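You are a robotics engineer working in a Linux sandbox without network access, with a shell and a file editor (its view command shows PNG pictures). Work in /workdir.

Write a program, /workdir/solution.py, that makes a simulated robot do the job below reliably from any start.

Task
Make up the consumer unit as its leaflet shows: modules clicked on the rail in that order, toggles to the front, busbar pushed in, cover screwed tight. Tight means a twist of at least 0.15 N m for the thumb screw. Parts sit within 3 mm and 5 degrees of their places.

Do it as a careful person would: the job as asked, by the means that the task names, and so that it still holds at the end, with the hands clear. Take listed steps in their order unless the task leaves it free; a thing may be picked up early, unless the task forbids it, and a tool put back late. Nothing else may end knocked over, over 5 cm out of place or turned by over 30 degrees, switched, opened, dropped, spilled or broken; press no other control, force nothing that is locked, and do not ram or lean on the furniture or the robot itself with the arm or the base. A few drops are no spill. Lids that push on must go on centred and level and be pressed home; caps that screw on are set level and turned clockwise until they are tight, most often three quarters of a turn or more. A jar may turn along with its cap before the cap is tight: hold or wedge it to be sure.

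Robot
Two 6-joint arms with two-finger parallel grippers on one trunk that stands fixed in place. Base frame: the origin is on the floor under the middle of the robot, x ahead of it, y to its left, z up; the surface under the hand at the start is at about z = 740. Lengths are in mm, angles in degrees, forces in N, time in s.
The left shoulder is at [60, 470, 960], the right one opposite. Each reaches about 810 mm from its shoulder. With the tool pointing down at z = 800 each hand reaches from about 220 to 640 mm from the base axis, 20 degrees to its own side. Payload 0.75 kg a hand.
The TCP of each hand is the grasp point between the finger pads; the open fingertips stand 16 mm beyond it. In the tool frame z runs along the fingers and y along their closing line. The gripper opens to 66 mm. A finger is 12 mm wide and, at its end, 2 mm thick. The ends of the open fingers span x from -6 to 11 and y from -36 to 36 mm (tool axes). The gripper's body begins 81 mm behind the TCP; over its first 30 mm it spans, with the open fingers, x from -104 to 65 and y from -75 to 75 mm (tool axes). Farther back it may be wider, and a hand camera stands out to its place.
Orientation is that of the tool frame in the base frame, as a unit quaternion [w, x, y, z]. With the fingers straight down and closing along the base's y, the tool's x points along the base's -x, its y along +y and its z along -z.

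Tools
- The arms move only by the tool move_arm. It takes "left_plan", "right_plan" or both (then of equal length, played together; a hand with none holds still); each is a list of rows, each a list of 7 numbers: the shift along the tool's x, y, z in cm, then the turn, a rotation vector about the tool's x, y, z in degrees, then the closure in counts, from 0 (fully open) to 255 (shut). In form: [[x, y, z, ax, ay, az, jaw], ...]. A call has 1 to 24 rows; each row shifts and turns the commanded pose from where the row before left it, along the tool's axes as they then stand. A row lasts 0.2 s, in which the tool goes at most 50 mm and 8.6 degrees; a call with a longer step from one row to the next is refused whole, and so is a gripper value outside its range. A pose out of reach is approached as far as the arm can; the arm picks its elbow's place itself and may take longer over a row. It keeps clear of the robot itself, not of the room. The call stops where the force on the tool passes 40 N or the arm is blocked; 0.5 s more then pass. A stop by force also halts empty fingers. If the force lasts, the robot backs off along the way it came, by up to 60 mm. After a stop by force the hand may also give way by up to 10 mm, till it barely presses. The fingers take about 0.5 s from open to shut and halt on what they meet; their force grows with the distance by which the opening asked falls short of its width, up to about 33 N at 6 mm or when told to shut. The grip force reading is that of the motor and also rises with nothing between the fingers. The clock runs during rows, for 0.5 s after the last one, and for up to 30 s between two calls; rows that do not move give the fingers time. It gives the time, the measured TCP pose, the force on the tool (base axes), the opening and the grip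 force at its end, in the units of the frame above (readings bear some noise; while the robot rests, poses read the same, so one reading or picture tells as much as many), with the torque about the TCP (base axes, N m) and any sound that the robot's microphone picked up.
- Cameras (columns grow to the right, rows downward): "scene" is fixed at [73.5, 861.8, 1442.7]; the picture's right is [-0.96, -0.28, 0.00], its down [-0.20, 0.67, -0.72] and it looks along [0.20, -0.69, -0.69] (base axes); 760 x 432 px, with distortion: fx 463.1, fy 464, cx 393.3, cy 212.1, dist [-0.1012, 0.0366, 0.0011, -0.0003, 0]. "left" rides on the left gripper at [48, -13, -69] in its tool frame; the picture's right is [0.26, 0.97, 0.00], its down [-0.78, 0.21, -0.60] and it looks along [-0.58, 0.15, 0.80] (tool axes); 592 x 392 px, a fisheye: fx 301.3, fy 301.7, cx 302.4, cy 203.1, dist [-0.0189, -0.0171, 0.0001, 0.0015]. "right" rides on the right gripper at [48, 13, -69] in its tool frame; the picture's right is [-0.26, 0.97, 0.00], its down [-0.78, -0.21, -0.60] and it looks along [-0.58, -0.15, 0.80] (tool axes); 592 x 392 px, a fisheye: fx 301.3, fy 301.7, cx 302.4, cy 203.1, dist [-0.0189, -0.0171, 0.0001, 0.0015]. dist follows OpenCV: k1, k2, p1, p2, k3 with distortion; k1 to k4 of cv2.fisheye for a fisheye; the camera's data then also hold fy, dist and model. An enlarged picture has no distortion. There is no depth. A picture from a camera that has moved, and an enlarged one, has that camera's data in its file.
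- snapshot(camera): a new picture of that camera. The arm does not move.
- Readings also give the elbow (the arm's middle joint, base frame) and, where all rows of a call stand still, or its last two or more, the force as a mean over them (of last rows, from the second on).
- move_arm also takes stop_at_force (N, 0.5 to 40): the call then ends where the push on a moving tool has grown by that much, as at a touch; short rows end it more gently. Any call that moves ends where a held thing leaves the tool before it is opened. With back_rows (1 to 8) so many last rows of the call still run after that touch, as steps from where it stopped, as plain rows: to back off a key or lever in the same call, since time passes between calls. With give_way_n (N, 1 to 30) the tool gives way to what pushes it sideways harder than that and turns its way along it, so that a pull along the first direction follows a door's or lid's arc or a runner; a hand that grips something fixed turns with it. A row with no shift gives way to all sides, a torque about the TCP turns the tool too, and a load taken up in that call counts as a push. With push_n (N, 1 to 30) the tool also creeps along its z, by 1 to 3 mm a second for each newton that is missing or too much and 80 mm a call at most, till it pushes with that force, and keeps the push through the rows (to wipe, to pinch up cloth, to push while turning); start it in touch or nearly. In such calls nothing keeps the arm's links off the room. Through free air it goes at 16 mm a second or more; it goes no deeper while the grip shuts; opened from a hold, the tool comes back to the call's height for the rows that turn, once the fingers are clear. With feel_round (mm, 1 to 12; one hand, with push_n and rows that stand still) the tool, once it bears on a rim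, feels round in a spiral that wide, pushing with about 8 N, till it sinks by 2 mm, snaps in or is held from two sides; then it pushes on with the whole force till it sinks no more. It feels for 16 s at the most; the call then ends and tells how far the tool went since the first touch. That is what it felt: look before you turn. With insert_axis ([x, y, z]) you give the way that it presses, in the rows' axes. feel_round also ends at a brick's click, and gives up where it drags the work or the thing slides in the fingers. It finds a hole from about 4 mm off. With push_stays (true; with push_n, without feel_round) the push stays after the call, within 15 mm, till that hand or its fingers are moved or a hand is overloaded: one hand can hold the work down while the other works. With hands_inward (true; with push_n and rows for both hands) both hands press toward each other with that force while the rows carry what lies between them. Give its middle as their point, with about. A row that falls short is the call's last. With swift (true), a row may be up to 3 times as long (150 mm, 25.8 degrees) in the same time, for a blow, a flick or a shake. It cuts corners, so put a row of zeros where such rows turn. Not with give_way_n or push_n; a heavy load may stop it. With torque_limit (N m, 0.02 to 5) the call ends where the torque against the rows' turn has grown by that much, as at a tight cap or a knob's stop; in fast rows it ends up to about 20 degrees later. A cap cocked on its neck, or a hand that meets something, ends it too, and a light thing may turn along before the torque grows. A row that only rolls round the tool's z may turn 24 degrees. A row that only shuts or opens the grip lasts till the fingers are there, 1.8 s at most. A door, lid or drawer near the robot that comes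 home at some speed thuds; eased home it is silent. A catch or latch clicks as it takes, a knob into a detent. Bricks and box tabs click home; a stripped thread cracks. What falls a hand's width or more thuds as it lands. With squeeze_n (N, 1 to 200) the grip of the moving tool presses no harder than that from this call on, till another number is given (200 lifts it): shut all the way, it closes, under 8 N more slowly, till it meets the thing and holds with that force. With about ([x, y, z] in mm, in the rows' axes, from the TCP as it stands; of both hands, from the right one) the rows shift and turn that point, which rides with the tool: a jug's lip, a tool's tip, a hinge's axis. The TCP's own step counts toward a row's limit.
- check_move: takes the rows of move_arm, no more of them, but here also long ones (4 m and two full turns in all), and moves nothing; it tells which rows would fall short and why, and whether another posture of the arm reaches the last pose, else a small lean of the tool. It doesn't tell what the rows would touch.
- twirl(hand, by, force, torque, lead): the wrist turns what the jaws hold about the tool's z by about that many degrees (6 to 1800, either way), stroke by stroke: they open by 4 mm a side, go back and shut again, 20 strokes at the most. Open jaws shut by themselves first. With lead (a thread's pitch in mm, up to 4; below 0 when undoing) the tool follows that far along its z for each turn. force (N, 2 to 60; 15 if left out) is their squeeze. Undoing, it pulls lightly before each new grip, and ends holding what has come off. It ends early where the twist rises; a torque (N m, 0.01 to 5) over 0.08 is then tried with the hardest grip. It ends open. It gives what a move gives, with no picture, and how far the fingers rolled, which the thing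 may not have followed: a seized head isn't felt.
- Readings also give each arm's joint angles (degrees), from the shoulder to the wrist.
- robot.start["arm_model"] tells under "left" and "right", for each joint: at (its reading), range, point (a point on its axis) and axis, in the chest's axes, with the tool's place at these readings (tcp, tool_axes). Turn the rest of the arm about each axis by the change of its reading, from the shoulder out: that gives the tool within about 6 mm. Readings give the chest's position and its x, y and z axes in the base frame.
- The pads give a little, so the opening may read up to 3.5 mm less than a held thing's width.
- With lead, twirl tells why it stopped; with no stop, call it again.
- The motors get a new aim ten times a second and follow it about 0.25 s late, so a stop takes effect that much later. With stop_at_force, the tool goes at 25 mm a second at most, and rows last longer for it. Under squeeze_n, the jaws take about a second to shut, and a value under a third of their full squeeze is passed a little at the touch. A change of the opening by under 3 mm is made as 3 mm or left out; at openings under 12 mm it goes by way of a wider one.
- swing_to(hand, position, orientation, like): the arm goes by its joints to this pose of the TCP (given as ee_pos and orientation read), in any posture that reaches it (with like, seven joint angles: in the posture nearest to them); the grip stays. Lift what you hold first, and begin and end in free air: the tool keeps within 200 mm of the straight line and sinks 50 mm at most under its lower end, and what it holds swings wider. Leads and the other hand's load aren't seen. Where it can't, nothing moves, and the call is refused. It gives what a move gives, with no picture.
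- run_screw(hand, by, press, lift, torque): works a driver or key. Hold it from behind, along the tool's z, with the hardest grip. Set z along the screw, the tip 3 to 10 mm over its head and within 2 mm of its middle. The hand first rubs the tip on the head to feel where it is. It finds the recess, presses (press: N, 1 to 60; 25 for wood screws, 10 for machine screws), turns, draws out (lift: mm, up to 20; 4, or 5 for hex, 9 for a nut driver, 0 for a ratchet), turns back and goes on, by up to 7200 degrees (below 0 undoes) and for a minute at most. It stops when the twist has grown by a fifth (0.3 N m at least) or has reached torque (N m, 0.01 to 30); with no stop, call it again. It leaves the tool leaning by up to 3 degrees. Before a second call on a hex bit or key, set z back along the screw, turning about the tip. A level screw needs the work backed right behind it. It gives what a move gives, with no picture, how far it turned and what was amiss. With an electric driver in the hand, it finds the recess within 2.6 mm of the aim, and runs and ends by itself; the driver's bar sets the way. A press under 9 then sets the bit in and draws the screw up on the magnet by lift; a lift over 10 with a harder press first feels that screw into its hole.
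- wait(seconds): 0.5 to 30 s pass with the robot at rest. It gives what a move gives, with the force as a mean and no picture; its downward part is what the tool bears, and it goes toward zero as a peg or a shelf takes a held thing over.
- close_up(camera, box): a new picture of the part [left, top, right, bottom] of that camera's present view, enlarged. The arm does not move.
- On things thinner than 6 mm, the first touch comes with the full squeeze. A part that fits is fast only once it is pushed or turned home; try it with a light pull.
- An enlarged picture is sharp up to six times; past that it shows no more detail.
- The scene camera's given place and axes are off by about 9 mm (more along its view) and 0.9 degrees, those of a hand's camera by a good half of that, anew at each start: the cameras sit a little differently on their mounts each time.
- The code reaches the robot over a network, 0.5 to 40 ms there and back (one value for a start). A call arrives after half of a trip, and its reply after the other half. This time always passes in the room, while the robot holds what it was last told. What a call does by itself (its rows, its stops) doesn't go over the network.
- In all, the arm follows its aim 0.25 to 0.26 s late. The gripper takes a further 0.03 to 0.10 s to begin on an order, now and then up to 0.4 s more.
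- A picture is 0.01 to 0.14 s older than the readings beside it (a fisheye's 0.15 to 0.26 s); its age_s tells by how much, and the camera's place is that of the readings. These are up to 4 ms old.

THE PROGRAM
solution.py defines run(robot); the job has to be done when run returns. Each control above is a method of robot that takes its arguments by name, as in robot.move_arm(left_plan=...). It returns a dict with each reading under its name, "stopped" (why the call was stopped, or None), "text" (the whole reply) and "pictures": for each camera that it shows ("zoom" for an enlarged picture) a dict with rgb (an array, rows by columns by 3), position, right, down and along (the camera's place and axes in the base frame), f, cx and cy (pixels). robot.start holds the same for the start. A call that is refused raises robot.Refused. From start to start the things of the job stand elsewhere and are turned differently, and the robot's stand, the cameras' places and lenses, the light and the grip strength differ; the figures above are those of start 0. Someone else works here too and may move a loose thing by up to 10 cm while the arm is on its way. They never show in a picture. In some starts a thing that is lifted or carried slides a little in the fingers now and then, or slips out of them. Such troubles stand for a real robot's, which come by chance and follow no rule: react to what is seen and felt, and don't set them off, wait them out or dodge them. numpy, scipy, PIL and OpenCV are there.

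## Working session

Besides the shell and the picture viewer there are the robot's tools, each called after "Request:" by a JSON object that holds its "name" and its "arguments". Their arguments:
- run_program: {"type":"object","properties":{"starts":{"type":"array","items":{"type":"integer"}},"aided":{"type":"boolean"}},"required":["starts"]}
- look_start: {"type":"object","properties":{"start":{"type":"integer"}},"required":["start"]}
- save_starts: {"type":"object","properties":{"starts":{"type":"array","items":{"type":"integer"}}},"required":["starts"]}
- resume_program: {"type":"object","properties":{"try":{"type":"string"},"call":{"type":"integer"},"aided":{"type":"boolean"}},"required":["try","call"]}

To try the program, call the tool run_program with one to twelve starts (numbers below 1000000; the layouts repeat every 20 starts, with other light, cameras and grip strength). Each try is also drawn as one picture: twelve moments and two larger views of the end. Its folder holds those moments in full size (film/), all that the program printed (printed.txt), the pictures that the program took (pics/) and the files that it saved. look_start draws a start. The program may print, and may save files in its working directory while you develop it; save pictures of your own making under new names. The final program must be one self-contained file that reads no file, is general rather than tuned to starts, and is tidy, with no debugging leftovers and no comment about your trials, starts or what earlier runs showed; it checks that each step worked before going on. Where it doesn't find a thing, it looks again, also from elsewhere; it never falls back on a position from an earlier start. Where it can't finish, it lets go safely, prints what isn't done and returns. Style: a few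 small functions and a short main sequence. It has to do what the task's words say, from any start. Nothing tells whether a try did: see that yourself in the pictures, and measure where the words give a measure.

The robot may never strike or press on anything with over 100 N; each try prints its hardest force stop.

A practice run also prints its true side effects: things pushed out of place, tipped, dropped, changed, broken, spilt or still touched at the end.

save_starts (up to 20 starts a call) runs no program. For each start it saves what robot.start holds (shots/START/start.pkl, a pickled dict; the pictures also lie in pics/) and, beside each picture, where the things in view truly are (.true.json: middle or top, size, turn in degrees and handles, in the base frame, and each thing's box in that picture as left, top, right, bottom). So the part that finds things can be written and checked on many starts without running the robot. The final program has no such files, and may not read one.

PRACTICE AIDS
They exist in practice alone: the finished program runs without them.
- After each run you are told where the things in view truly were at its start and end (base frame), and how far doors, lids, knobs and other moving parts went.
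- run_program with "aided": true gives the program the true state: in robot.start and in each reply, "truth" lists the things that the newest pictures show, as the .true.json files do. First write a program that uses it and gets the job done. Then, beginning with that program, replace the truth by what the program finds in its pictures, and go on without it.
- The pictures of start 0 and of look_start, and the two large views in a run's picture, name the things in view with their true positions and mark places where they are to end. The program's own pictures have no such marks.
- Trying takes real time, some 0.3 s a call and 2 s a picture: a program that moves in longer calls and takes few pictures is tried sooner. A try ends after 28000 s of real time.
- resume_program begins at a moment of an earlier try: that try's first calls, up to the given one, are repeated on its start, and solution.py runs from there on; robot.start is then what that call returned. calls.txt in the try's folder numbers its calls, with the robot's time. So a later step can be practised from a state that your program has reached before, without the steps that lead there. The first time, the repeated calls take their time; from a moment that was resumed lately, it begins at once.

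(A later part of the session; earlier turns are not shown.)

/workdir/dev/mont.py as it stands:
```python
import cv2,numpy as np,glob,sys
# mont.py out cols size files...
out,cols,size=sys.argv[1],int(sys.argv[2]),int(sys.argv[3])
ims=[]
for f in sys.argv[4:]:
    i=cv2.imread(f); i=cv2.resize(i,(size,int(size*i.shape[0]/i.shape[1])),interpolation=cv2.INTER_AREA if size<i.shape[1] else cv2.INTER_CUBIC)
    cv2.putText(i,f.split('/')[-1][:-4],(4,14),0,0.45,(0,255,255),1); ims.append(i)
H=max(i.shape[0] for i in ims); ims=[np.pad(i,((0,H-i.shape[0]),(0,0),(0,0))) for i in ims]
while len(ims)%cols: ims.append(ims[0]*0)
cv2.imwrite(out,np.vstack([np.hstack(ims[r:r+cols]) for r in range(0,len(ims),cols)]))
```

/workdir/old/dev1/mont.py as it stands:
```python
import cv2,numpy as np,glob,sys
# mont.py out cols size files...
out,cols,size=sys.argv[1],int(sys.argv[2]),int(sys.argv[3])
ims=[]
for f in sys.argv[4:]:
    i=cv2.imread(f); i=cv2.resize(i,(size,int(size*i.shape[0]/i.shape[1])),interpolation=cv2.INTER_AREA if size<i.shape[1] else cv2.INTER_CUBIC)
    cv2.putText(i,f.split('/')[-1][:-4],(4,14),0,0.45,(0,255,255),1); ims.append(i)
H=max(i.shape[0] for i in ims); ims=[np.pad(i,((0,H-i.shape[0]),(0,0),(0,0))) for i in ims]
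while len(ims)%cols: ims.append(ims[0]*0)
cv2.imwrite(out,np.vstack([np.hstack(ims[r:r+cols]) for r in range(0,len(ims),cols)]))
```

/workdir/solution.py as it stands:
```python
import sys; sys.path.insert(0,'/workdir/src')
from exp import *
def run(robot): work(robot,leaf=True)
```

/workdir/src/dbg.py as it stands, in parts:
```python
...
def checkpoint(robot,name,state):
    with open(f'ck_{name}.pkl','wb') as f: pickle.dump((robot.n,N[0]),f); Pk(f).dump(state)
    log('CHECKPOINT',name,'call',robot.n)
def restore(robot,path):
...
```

```bash
cd /workdir; ls runs | tail -12; for r in runs/03[0-3]*; do echo $r; grep -B1 "push_n" $r/calls.log | cut -c1-60,125-260 | head -24; done
```

```text
028_start9
029_start0
029_start1
029_start2
029_start9
030_start0
030_start2
031_start0
032_start0
033_start0
034_start0
034_start9
runs/030_start0
runs/030_start2
runs/031_start0
77 126.4 move_arm {'left_plan': 10} [323.9, 245.4, 836.0] F 
79 128.7 move_arm {'left_plan': 6, 'push_n': 1, 'insert_axis8]} [323.7, 245.6, 834.2] F [2.1, -2.1, 3.8] M [0.23, 0.37, 0.04] w 44.6 32.8 
--
82 132.2 move_arm {'left_plan': 2} [321.0, 247.3, 837.4] F [
83 134.0 move_arm {'left_plan': 6, 'push_n': 2, 'insert_axis33]} [321.5, 246.5, 837.4] F [8.4, -6.5, -2.6] M [0.23, 0.32, 0.01] w 44.6 32.7 
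84 138.7 move_arm {'left_plan': 21, 'push_n': 2, 'insert_axi2542]} [318.3, 246.7, 830.3] F [9.1, -6.4, -2.7] M [0.23, 0.23, 0.0] w 44.6 33.7 
85 140.7 move_arm {'left_plan': 7, 'push_n': 8, 'insert_axis52]} [318.3, 245.9, 827.5] F [0.3, 0.4, 4.5] M [-0.1, 0.72, 0.0] w 44.6 32.8 {'heard': 'snap'}
--
116 204.0 move_arm {'left_plan': 10} [317.3, 205.7, 841.1] F
118 206.3 move_arm {'left_plan': 6, 'push_n': 1, 'insert_axi814]} [316.4, 207.0, 840.7] F [-1.0, 0.5, 3.7] M [-0.07, 0.07, 0.04] w 44.6 33.1 
--
121 211.1 move_arm {'left_plan': 7} [315.6, 205.7, 840.5] F 
122 212.8 move_arm {'left_plan': 6, 'push_n': 2, 'insert_axi1299]} [315.7, 205.9, 840.4] F [0.4, -0.7, 3.7] M [-0.05, 0.06, -0.06] w 44.6 32.9 
123 216.7 move_arm {'left_plan': 17, 'push_n': 2, 'insert_ax214656]} [320.4, 207.4, 836.4] F [8.3, -8.2, -3.0] M [0.28, 0.27, -0.02] w 44.6 32.6 
124 218.6 move_arm {'left_plan': 7, 'push_n': 8, 'insert_axi412]} [322.9, 203.7, 829.8] F [-0.1, 1.3, 21.6] M [0.55, 1.0, -0.09] w 44.6 32.7 
125 220.6 move_arm {'left_plan': 7, 'push_n': 14, 'insert_ax205]} [322.9, 203.6, 829.8] F [0.6, 0.8, 19.3] M [0.45, 0.89, -0.05] w 44.6 32.8 
126 222.5 move_arm {'left_plan': 7, 'push_n': 20, 'insert_ax7605]} [323.1, 203.3, 829.8] F [-1.1, 2.2, 20.4] M [0.42, 0.94, -0.16] w 44.6 33.3 
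--
162 289.8 move_arm {'left_plan': 12} [321.1, 180.4, 833.4] F
164 292.6 move_arm {'left_plan': 6, 'push_n': 1, 'insert_axi953]} [321.0, 180.7, 831.3] F [2.3, -3.2, 4.9] M [0.26, 0.26, -0.01] w 44.3 33.2 
--
167 296.1 move_arm {'left_plan': 2} [322.4, 180.8, 836.8] F 
168 297.9 move_arm {'left_plan': 6, 'push_n': 2, 'insert_axi8036]} [325.0, 178.2, 837.3] F [1.1, -2.1, -3.1] M [0.35, 0.21, -0.02] w 44.3 32.8 
169 303.0 move_arm {'left_plan': 23, 'push_n': 2, 'insert_ax0483356]} [319.2, 177.5, 825.1] F [4.3, -5.9, 8.0] M [0.54, 0.41, 0.0] w 44.3 32.9 
runs/032_start0
67 99.9 move_arm {'left_plan': 7} [231.8, 74.0, 845.1] F [1.
70 101.8 move_arm {'left_plan': 6, 'push_n': 1, 'insert_axis4772]} [231.8, 74.1, 844.7] F [3.4, -6.6, 9.2] M [0.36, 0.06, -0.03] w 21.6 33.2 
71 114.6 move_arm {'left_plan': 3, 'push_n': 3, 'insert_axis8649], 'feel_round': 4} [232.1, 75.6, 841.9] F [-1.3, 2.9, 1.4] M [-0.17, -0.23, -0.03] w 21.3 32.8 {'stopped': 'stopped in row 3 (left 
runs/033_start0
67 99.9 move_arm {'left_plan': 7} [231.6, 75.4, 845.1] F [0.
70 101.8 move_arm {'left_plan': 6, 'push_n': 1, 'insert_axis8884]} [231.6, 75.8, 841.8] F [0.1, -0.5, 7.5] M [0.21, 0.25, 0.03] w 21.6 33.1 
71 118.5 move_arm {'left_plan': 3, 'push_n': 3, 'insert_axis765], 'feel_round': 4} [232.0, 76.4, 841.2] F [-10.2, 15.1, 11.8] M [-0.41, -0.06, 0.05] w 21.6 33.1 {'the left tool went since the firs
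74 135.4 move_arm {'left_plan': 3, 'push_n': 3, 'insert_axis674152], 'feel_round': 4} [231.7, 77.0, 840.3] F [-7.6, 11.9, 6.7] M [-0.37, -0.15, 0.08] w 21.1 32.9 {'the left tool went since the fir
--
78 140.3 move_arm {'left_plan': 9} [233.1, 78.3, 848.3] F [-
81 142.7 move_arm {'left_plan': 6, 'push_n': 1, 'insert_axis136]} [233.7, 77.5, 846.6] F [-2.2, 4.2, -5.4] M [0.36, 0.24, -0.05] w 21.6 33.0 
82 161.2 move_arm {'left_plan': 3, 'push_n': 3, 'insert_axis3945], 'feel_round': 4} [234.2, 74.7, 840.0] F [1.6, -2.6, 11.4] M [0.22, 0.39, 0.04] w 21.3 33.2 {'the left tool went since the first t
85 178.7 move_arm {'left_plan': 3, 'push_n': 3, 'insert_axis76], 'feel_round': 4} [234.2, 74.9, 839.6] F [-8.7, 16.7, 8.5] M [-0.42, 0.25, 0.09] w 21.3 32.6 {'the left tool went since the first to
--
89 184.0 move_arm {'left_plan': 9} [234.9, 77.6, 848.2] F [1
92 185.9 move_arm {'left_plan': 6, 'push_n': 1, 'insert_axis44]} [235.0, 76.9, 846.8] F [-0.9, 0.2, -5.8] M [0.36, 0.38, -0.01] w 21.6 32.8 
93 204.0 move_arm {'left_plan': 3, 'push_n': 3, 'insert_axis45], 'feel_round': 4} [236.3, 72.6, 840.3] F [-1.6, 1.7, 2.2] M [0.37, 0.15, 0.02] w 21.6 33.0 {'the left tool went since the first touc
96 221.5 move_arm {'left_plan': 3, 'push_n': 3, 'insert_axis756], 'feel_round': 4} [236.6, 72.5, 840.3] F [2.4, -9.5, 4.8] M [0.39, 0.65, 0.08] w 21.6 32.7 {'the left tool went since the first tou
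--
100 225.9 move_arm {'left_plan': 9} [235.1, 75.8, 845.7] F [
103 227.8 move_arm {'left_plan': 6, 'push_n': 1, 'insert_axi7506]} [235.3, 75.2, 844.7] F [6.1, -12.7, -12.4] M [0.34, 0.39, 0.02] w 21.6 33.1 
104 247.0 move_arm {'left_plan': 3, 'push_n': 3, 'insert_axi448], 'feel_round': 4} [237.4, 71.7, 840.5] F [3.6, -10.5, 3.5] M [0.36, 0.72, 0.04] w 21.6 32.9 {'the left tool went since the first to
107 264.4 move_arm {'left_plan': 3, 'push_n': 3, 'insert_axi506], 'feel_round': 4} [234.9, 74.0, 840.6] F [-11.5, 17.6, 1.8] M [-0.52, 0.16, 0.05] w 21.6 33.1 {'the left tool went since the first 
--
111 269.4 move_arm {'left_plan': 9} [241.5, 73.2, 853.2] F [
114 272.1 move_arm {'left_plan': 6, 'push_n': 1, 'insert_axi9501]} [241.7, 72.1, 851.2] F [1.8, 1.9, -4.4] M [0.37, 0.41, -0.01] w 21.9 32.9 
115 290.6 move_arm {'left_plan': 3, 'push_n': 3, 'insert_axi462], 'feel_round': 4} [241.2, 68.5, 841.4] F [-6.2, 11.3, -7.3] M [-0.48, 0.15, 0.05] w 21.6 33.4 {'the left tool went since the first 
118 310.8 move_arm {'left_plan': 3, 'push_n': 3, 'insert_axi8], 'feel_round': 4} [248.6, 73.0, 841.6] F [16.1, -17.0, -0.8] M [0.2, 0.54, 0.0] w 21.6 33.3 {'the left tool went since the first toucgrep: runs/030_start0/calls.log: No such file or directory
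grep: runs/030_start2/calls.log: No such file or directory
```

```bash
cd /workdir; python3 dev/mont.py tmp/m.jpg 3 520 runs/034_start9/ov/027_blue.jpg runs/034_start9/ov/028_blue.jpg runs/034_start9/ov/003_red.jpg runs/034_start9/ov/001_blank.jpg runs/034_start9/ov/029_held.jpg runs/034_start9/ov/030_blue.jpg; grep -n "found\|cal \|offsets" runs/034_start9/dev.log | cut -c1-180
```

```text
2:cal left [ 31.   1. 104.   4.  67.  97.] score 0.96 [-2.05  0.18 -1.76  2.46 -1.31 -0.54] 2
3:cal left [ 15.  -8. 133.  29.  38.  87.] score 0.96 [ 0.23 -0.44  0.1   0.01 -0.33  0.03] 3
4:cal left [13. 28. 70. 19. 97. 74.] score 0.92 [ 0.06 -0.31  0.8   0.02  0.08  0.13] 4
5:cal left [ 25.  -1. 116.   3.  61.  -5.] score 0.95 [ 0.54  0.9  -0.11  0.36  0.48  0.09] 5
6:cal left [ 34.  22.  76. -12.  96. -63.] score 0.96 [-0.33 -0.57  0.04  0.26 -0.09  0.13] 6
7:offsets [-0.   -0.03 -0.13  2.77 -0.36  1.77] flange [ 0.3  -0.32  0.11 -0.07 -0.25 -0.01] worst 1.0 unit [396.73 259.71 748.32   0.     0.   -93.01]
9:cal right [63. 28. 75. 19. 35. 86.] score 0.94 [ 0.28  3.9  -3.96 -0.49  0.47  1.02] 12
10:cal right [62. 44. 48. 16. 61. 23.] score 0.96 [ 2.83  2.08  2.19 -0.56 -0.08 -0.38] 13
11:cal right [ 44.   2. 110.  65.  45.   6.] score 0.94 [-12.51  -3.03 -12.95  -0.89   1.4    0.74] 14
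12:cal right [ 74.  23.  71. -17.  61. -22.] score 0.94 [ 3.45 -2.36 -0.99 -0.12  0.29  0.31] 15
13:cal right [ 40.  36.  49.  32.  84. -43.] score 0.93 [-0.64  3.72  4.23  0.31  0.34  0.16] 16
14:offsets [-0.39 -0.15  0.5   0.61 -0.93 -0.89] flange [ 2.15 -0.3  -1.82  0.13 -0.15 -0.  ] worst 2.8 unit [399.72 263.44 748.33   0.     0.   -92.36]
16:found unit 8 3 0.96 [396.93 260.04 748.33  -0.     0.   -93.18]
17:found cover 8 3 0.96 [422.35 544.35 748.33  -0.    -0.   -92.98]
18:found yellow 8 3 0.90 [ 490.01 -134.61  748.33   -0.     -0.    -92.32]
19:found green 8 3 0.81 [357.94 -34.96 748.33   0.    -0.   -92.55]
20:found blank 8 3 0.87 [491.88 -89.19 748.33  -0.     0.   -92.41]
21:found busbar 8 3 0.93 [523.98 290.61 748.33  -0.     0.   -83.31]
22:found screw 8 3 0.94 [536.95 178.18 750.33   0.    -0.   168.02]
23:found black 8 15 0.77 [509.08  63.57 748.33  -0.    -0.   -93.11]
24:found blue 8 15 0.76 [356.16 -84.83 748.33  -0.    -0.   -92.57]
25:found yellow 8 15 0.74 [357.28  82.57 748.33  -0.    -0.   -92.57]
26:found screw 8 15 0.94 [ 534.26  124.67  750.33    0.     -0.   -132.18]
27:found blue 5 3 0.85 [485.83 -46.59 748.33  -0.    -0.   -92.34]
28:found green 5 3 0.83 [487.91   5.15 748.33   0.    -0.   -93.04]
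29:found red 3 3 0.91 [608.03 -63.83 756.78  -2.62 -75.46  -3.2 ]
113:found unit 8 3 0.94 [397.03 260.11 748.33   0.    -0.   -93.1 ]
114:found cover 8 3 0.95 [422.36 544.27 748.33  -0.    -0.   -93.06]
115:found busbar 8 3 0.94 [522.87 290.66 748.33  -0.    -0.   -83.53]
116:found screw 8 3 0.94 [536.97 178.31 750.33   0.     0.    -9.09]
117:found screw 8 3 0.85 [ 534.61  125.78  750.33    0.      0.   -132.12]
118:found green 8 15 0.80 [358.51 -34.24 748.33   0.    -0.   -92.58]
119:found yellow 8 15 0.80 [ 489.2  -136.19  748.33    0.     -0.    -92.78]
120:found blue 8 15 0.77 [356.37 -84.4  748.33  -0.    -0.   -93.04]
121:found green 8 15 0.73 [494.82  10.01 748.33  -0.    -0.   -92.07]
122:found yellow 5 3 0.83 [356.3   82.35 748.33   0.     0.   -93.06]
123:found blank 5 3 0.84 [283.44  42.88 748.33   0.     0.   176.19]
124:found blue 14 3 0.83 [485.9  -47.73 751.14  12.78  -1.4  -90.25]
```

View /workdir/tmp/m.jpg

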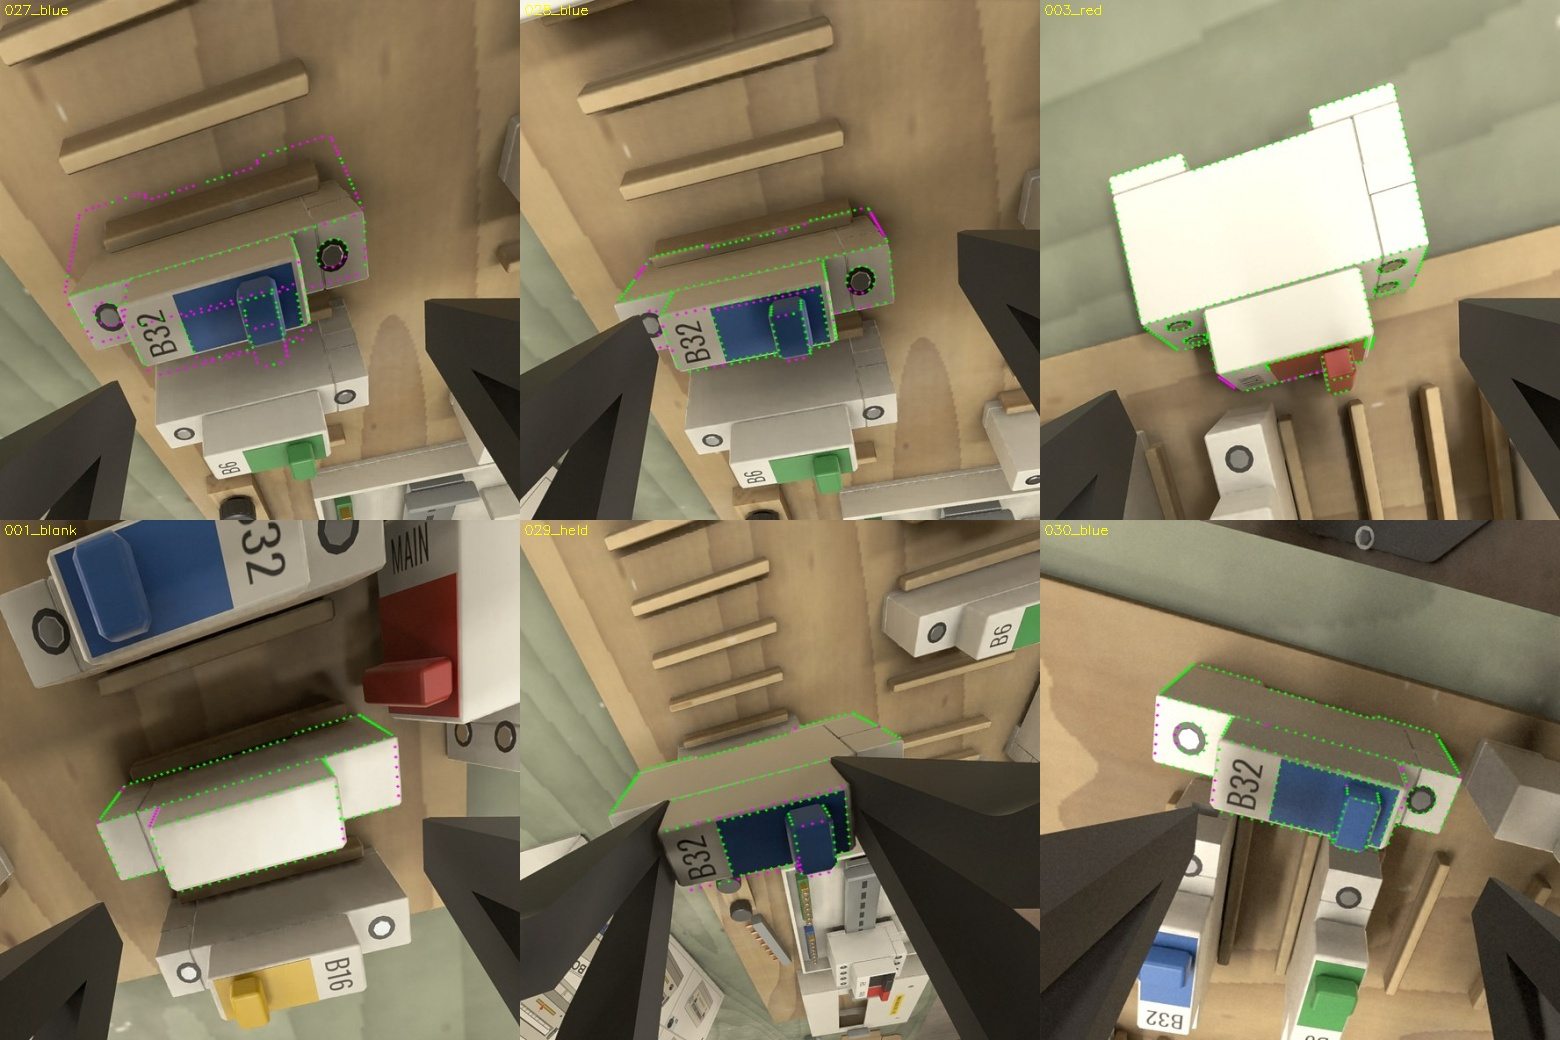

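```bash
cd /workdir; for r in runs/034_start0 runs/034_start9 runs/029_start2 runs/029_start0; do echo $r; for f in $r/solution.py $r/leaf.jpg $(ls -tr $r/ck_*.pkl) $r/dev.log $r/film.png; do [ -f $f ] && echo -n "$(basename $f) $(stat -c %y $f | cut -c12-19); "; done; echo; grep CHECKPOINT $r/dev.log | tr '\n' ' ' | sed 's/CHECKPOINT//g'; echo; done; ls runs/034_start0; ls runs/034_start0/pics | wc -l; nproc; uptime; ps aux --sort=-%cpu | head -8 | cut -c1-200
```

```text
runs/034_start0
solution.py 09:07:54; leaf.jpg 09:08:38; ck_1.pkl 09:10:00; ck_2.pkl 09:11:57; ck_3.pkl 09:13:57; ck_4.pkl 09:15:53; ck_5.pkl 09:17:46; ck_6.pkl 09:20:06; ck_7.pkl 09:22:00; ck_8.pkl 09:23:12; ck_9.pkl 09:26:19; ck_10.pkl 09:28:43; ck_11.pkl 09:36:56; dev.log 09:38:46; film.png 00:00:00; 
 1 call 51  2 call 92  3 call 132  4 call 173  5 call 216  6 call 256  7 call 296  8 call 318  9 call 372  10 call 414  11 call 516 
runs/034_start9
solution.py 09:07:53; leaf.jpg 09:08:36; ck_1.pkl 09:10:11; ck_2.pkl 09:13:28; ck_3.pkl 09:15:51; ck_4.pkl 09:21:53; ck_5.pkl 09:24:08; ck_6.pkl 09:27:23; ck_7.pkl 09:30:09; ck_8.pkl 09:33:31; ck_9.pkl 09:37:35; ck_10.pkl 09:39:51; ck_11.pkl 09:45:11; dev.log 09:46:59; film.png 00:00:00; 
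 1 call 51  2 call 113  3 call 165  4 call 262  5 call 303  6 call 361  7 call 413  8 call 464  9 call 520  10 call 544  11 call 596 
runs/029_start2
solution.py 06:56:27; leaf.jpg 06:57:06; ck_1.pkl 06:58:30; ck_2.pkl 07:00:04; ck_3.pkl 07:01:22; ck_4.pkl 07:02:45; ck_5.pkl 07:04:20; ck_6.pkl 07:06:11; ck_7.pkl 07:07:52; ck_8.pkl 07:08:56; ck_9.pkl 07:10:40; ck_10.pkl 07:14:50; ck_11.pkl 07:17:34; ck_12.pkl 07:19:07; ck_13.pkl 07:27:55; ck_14.pkl 07:32:55; ck_15.pkl 07:34:10; ck_16.pkl 07:36:05; ck_17.pkl 07:43:17; ck_18.pkl 07:48:27; dev.log 07:48:27; film.png 00:00:00; 
 1 call 50  2 call 86  3 call 126  4 call 163  5 call 199  6 call 240  7 call 279  8 call 301  9 call 339  10 call 438  11 call 489  12 call 503  13 call 646  14 call 723  15 call 746  16 call 771  17 call 885  18 call 975 
runs/029_start0
solution.py 06:56:29; leaf.jpg 06:57:08; ck_1.pkl 06:58:32; ck_2.pkl 07:00:03; ck_3.pkl 07:01:22; ck_4.pkl 07:02:44; ck_5.pkl 07:04:19; ck_6.pkl 07:06:02; ck_7.pkl 07:07:38; ck_8.pkl 07:08:29; ck_9.pkl 07:10:12; ck_10.pkl 07:15:13; dev.log 07:17:49; film.png 00:00:00; 
 1 call 50  2 call 89  3 call 127  4 call 168  5 call 205  6 call 244  7 call 282  8 call 303  9 call 343  10 call 463 
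calls.log
calls.txt
ck_1.pkl
ck_10.pkl
ck_11.pkl
ck_2.pkl
ck_3.pkl
ck_4.pkl
ck_5.pkl
ck_6.pkl
ck_7.pkl
ck_8.pkl
ck_9.pkl
dev.log
film
film.png
kin.log
leaf.jpg
log0.pkl
log10.pkl
ov
pics
printed.txt
solution.py
252
2
 09:51:12 up  7:07,  0 users,  load average: 0.01, 0.07, 0.15
USER       PID %CPU %MEM    VSZ   RSS TTY      STAT START   TIME COMMAND
agent     7864  9.5  0.0   5768  2992 ?        S    09:51   0:00 bash /dev/fd/3
root      4603  0.3  0.0      0     0 ?        I    06:11   0:52 [kdamond.0]
root         1  0.3  0.3  66048 13892 ?        S<Ll 02:44   1:37 /process_api --firecracker-init --addr 0.0.0.0:2024 --max-ws-buffer-size 32768 --block-local-connections --log-vsock-port 5002 --contro
root      6788  0.0  0.0      0     0 ?        I    08:35   0:01 [kworker/1:0-events]
root      7588  0.0  0.0      0     0 ?        I    09:07   0:00 [kworker/0:2-cgroup_pidlist_destroy]
root        15  0.0  0.0      0     0 ?        I    02:44   0:04 [rcu_preempt]
```

```bash
cd /workdir; grep DONE runs/029_start2/dev.log; cat tmp/p2.py; cat tmp/d4.py; awk '/STEP 12|STEP 13/,0' runs/029_start2/dev.log | grep -v "refind unit" | cut -c1-150 | tail -75
```

```text
DONE 1788.0 cpu 362.655425159
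from d4 import *
import job
def take(b,a,th,g): b.working=a; a.load=th; a.grasp=inv(g.pose); a.opening=g.opening; b.hold=th.pose; OUT.append('%s:%s%s c%.0f'%(th.name,a.hand[0],(th.pose@g.pose)[:3,2].round(1),g.cost))
def put_down(b,a,places,costs):
    th=a.load; a.load=None; c=costs+grasp_costs(a,th,inv(a.grasp),a.opening,shift(z=3)@places,b.relief(th)); th.pose=places[c.argmin()]; OUT.append('->%s up%d c%.0f'%((inv(b.board.pose)@th.pose)[:3,3].round(),round(th.pose[2,2]),c.min()))
job.take=take; job.put_down=put_down
for nm in sys.argv[1:]:
    b,tr,C=setup(nm,24); b.working=b.left
    print('start',nm,[t.name for t in b.missing()])
    for name,place in [*[(n,shift(x,15,14)) for n,x in MODULES],('busbar',shift(18,-52,30)),('cover',shift(z=WALL_TOP)),('screw',shift(85,-72,57)),('screw',shift(-85,-72,57))]:
        t=time.time(); OUT=[]
        try:
            fetch(b,name,place); th=b.left.load; b.left.load=None
            if name=='screw': b.loose.remove(th)
            else: b.fitted(th,place)
        except Trouble as e: OUT.append(str(e))
        if len(OUT)>3 or not OUT[0].endswith((' c0',' c1')): print('  ',*OUT,'%.1fs'%(time.time()-t))
from v import *
from exp import *
class R: pass
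def judge(b,tr,C):
    cent=np.array([apply(C,t['centre']) for t in tr]); out=[]; worst=0
    for th in b.loose:
        if th.lost: out.append(th.name+':MISSING'); continue
        d=norm((cent-apply(th.pose,th.middle))[:,:2],axis=1); k=d.argmin(); t=tr[k]
        dy=(yaw_of(inv(C)@th.pose)-t['yaw']+180)%360-180; worst=max(worst,d[k])
        if th.name not in t['name'] or d[k]>15 or (abs(dy)>5 and th.name!='screw') or t['tilt']: out.append('%s/%s d%.0f dz%.0f yaw%.0f up%s tilt%s'%(th.name,t['name'],d[k],apply(th.pose,th.middle)[2]-cent[k,2],dy,th.pose[2,:3].round(2),t['tilt']))
    t=[t for t in tr if 'kit board' in t['name']][0]; out.append('worst %.0f board %s'%(worst,gap(C@shift(*t['centre'])@turn(z=t['yaw']),b.board.pose)[[0,1,5]].round(1)))
    return out
def setup(name,n=8):
    run,s=name.split(':'); V,U,tr=load(s,run); u=[t for t in tr if t['name']=='consumer unit'][0]; U0=shift(*u['centre'][:2],749)@turn(z=u['yaw']); C=U@inv(U0)
    r=R(); r.start=pickle.load(open(f'/workdir/shots/{s}/start.pkl','rb'))
    b=new(r); b.unit.pose=U; b.level=U[2,3]; S=[v for v in V if v.tag[0]=='s'][:n]
    log('start',name); b.search([g for g in ([v for v in S if v.hand==h] for h in('left','right')) if g]); return b,tr,C
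if __name__=='__main__':
  for name in sys.argv[1:]:
    t=time.time(); b,tr,C=setup(name); print(name,'%.0fs'%(time.time()-t),judge(b,tr,C),flush=True)
 lower [-0.79 -0.7 ] [-0.73 -0.45  4.76  0.24 -0.05  0.07] [1.8, -4.8, 14.1]
 lower [ 1.67 -0.39] [ 0.6  -2.35  5.73 -0.19  0.35 -0.14] [-6.3, 9.8, 1.7]
 lower [ 1.67 -0.39] [ 0.96 -2.06  2.35 -0.2   0.41 -0.16] [-0.3, 0.4, 4.5]
 lower [ 1.67 -0.39] [ 1.24 -1.9   1.53 -0.18  0.37 -0.15] [-0.3, -1.1, 10.0]
  held screw 0.91 [ 0.51  0.03 -0.02 -0.13 -0.86  0.59] w 21.5 171
 off [ 0.99 -0.08  1.87  0.29 -0.4  -0.27]
CHECKPOINT 14 call 723
STEP 14 start the right screw
  refind screw 0.84 [-0.1  -1.36  4.37 -0.41 -0.02 -0.89] 174
 knob [ 86.32 -72.1   59.38   0.03  -0.41  -0.89]
 stroke 0.141 -100.0 21.5 None snap
  twist 0.094
 stroke -0.017 -101.0 21.3 None snap
CHECKPOINT 15 call 746
STEP 15 stand the left screw
TAKE screw left [481.46  50.93 749.53   0.     0.   139.35] tool z [ 0.2  -0.17 -0.97] (22.6, 36, 1.0, True) t 1435.4
  refind screw 0.87 [-1.95 -1.47  2.38 -0.04 -0.18 -3.03] 175
  settled [-0.05 -0.3  -1.62 -0.01  0.27 -0.16]
  held screw 0.84 [-2.51  1.06  1.01 -0.56 -0.09  0.4 ] w 21.5 176
  grip vs plan [ 0.69 -0.02 -1.03  0.55 -0.04  0.08]
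  held screw 0.84 [-0.1   0.11  0.14 -0.12 -0.15 -0.07] w 21.5 177
 off [ 3.   -0.19 44.91  0.87 -0.47  0.03]
  held screw 0.86 [0.02 0.02 0.11 0.02 0.14 0.09] w 21.5 179
 off [ 0.45 -0.42 15.6  -0.16  0.05 -0.18]
  held screw 0.83 [ 0.04 -0.09 -0.06  0.21 -0.    0.22] w 21.5 181
 off [-0.01  1.16  8.12 -0.01  0.06 -0.13]
 lower [0. 0.] [ 0.53 -0.43  3.47  0.07 -0.11 -0.21] [-0.5, 0.9, 3.6]
 lower [0. 0.] [ 1.52 -1.26 -0.02 -0.13 -0.08 -0.58] [-2.0, -2.8, 9.6]
  held screw 0.87 [-1.24 -0.04  0.6  -0.02 -1.13  0.1 ] w 21.3 183
 off [ 2.23 -0.35 -1.29  1.1  -0.64 -1.07]
CHECKPOINT 16 call 771
STEP 16 tighten the left screw
  refind screw 0.80 [-1.33 -1.84  1.93 -0.1  -0.1   0.01] 186
 knob [-83.14 -73.31  56.92   0.11  -0.1    0.01]
 stroke 0.156 -101.0 21.5 None snap
  twist 0.068
 stroke 0.157 -100.0 21.3 None snap
  twist -0.008
 stroke 0.030 -100.0 21.4 None snap
 stroke 0.138 -100.0 21.4 None snap
  twist 0.069
 stroke 0.120 -99.0 21.4 None snap
  twist 0.025
 stroke 0.189 -101.0 21.4 None snap
  twist 0.071
 stroke 0.153 -101.0 21.4 None snap
  twist 0.068
 stroke 0.121 -100.0 21.5 None snap
  twist 0.104
 stroke 0.041 -99.0 21.3 None snap
 stroke -0.123 -96.0 21.5 stopped in row 10 (left hand): the torque grew by the amount asked; the commanded pose is now the measured one snap
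  twist 0.264
  refind screw 0.75 [ 0.57  1.11 -2.57  0.43 -0.99 -0.46] 188
 knob [-86.1  -71.41  52.43   1.     0.43  -0.44]
CHECKPOINT 17 call 885
STEP 17 tighten the right screw
  refind screw 0.82 [-0.01 -0.89  2.73 -0.19 -0.16 -1.03] 190
 knob [ 85.88 -72.02  57.74   0.16  -0.18  -1.03]
 stroke 0.122 -102.0 21.4 None snap
  twist 0.094
 stroke 0.148 -101.0 21.4 None snap
  twist 0.088
 stroke -0.029 -101.0 21.3 None snap
 stroke -0.004 -101.0 21.4 None snap
 stroke 0.156 -100.0 21.4 None snap
  twist 0.090
 stroke 0.129 -101.0 21.4 None snap
  twist 0.080
 stroke 0.005 -101.0 21.5 None snap
 stroke -0.196 -64.0 21.5 stopped in row 10 (left hand): the torque grew by the amount asked; the commanded pose is now the measured one snap
  twist 0.269
  refind screw 0.76 [ 0.78 -0.13 -2.82  0.75 -0.13 -0.29] 192
 knob [ 85.14 -71.2   52.18   0.12   0.75  -0.28]
CHECKPOINT 18 call 975
DONE 1788.0 cpu 362.655425159
```

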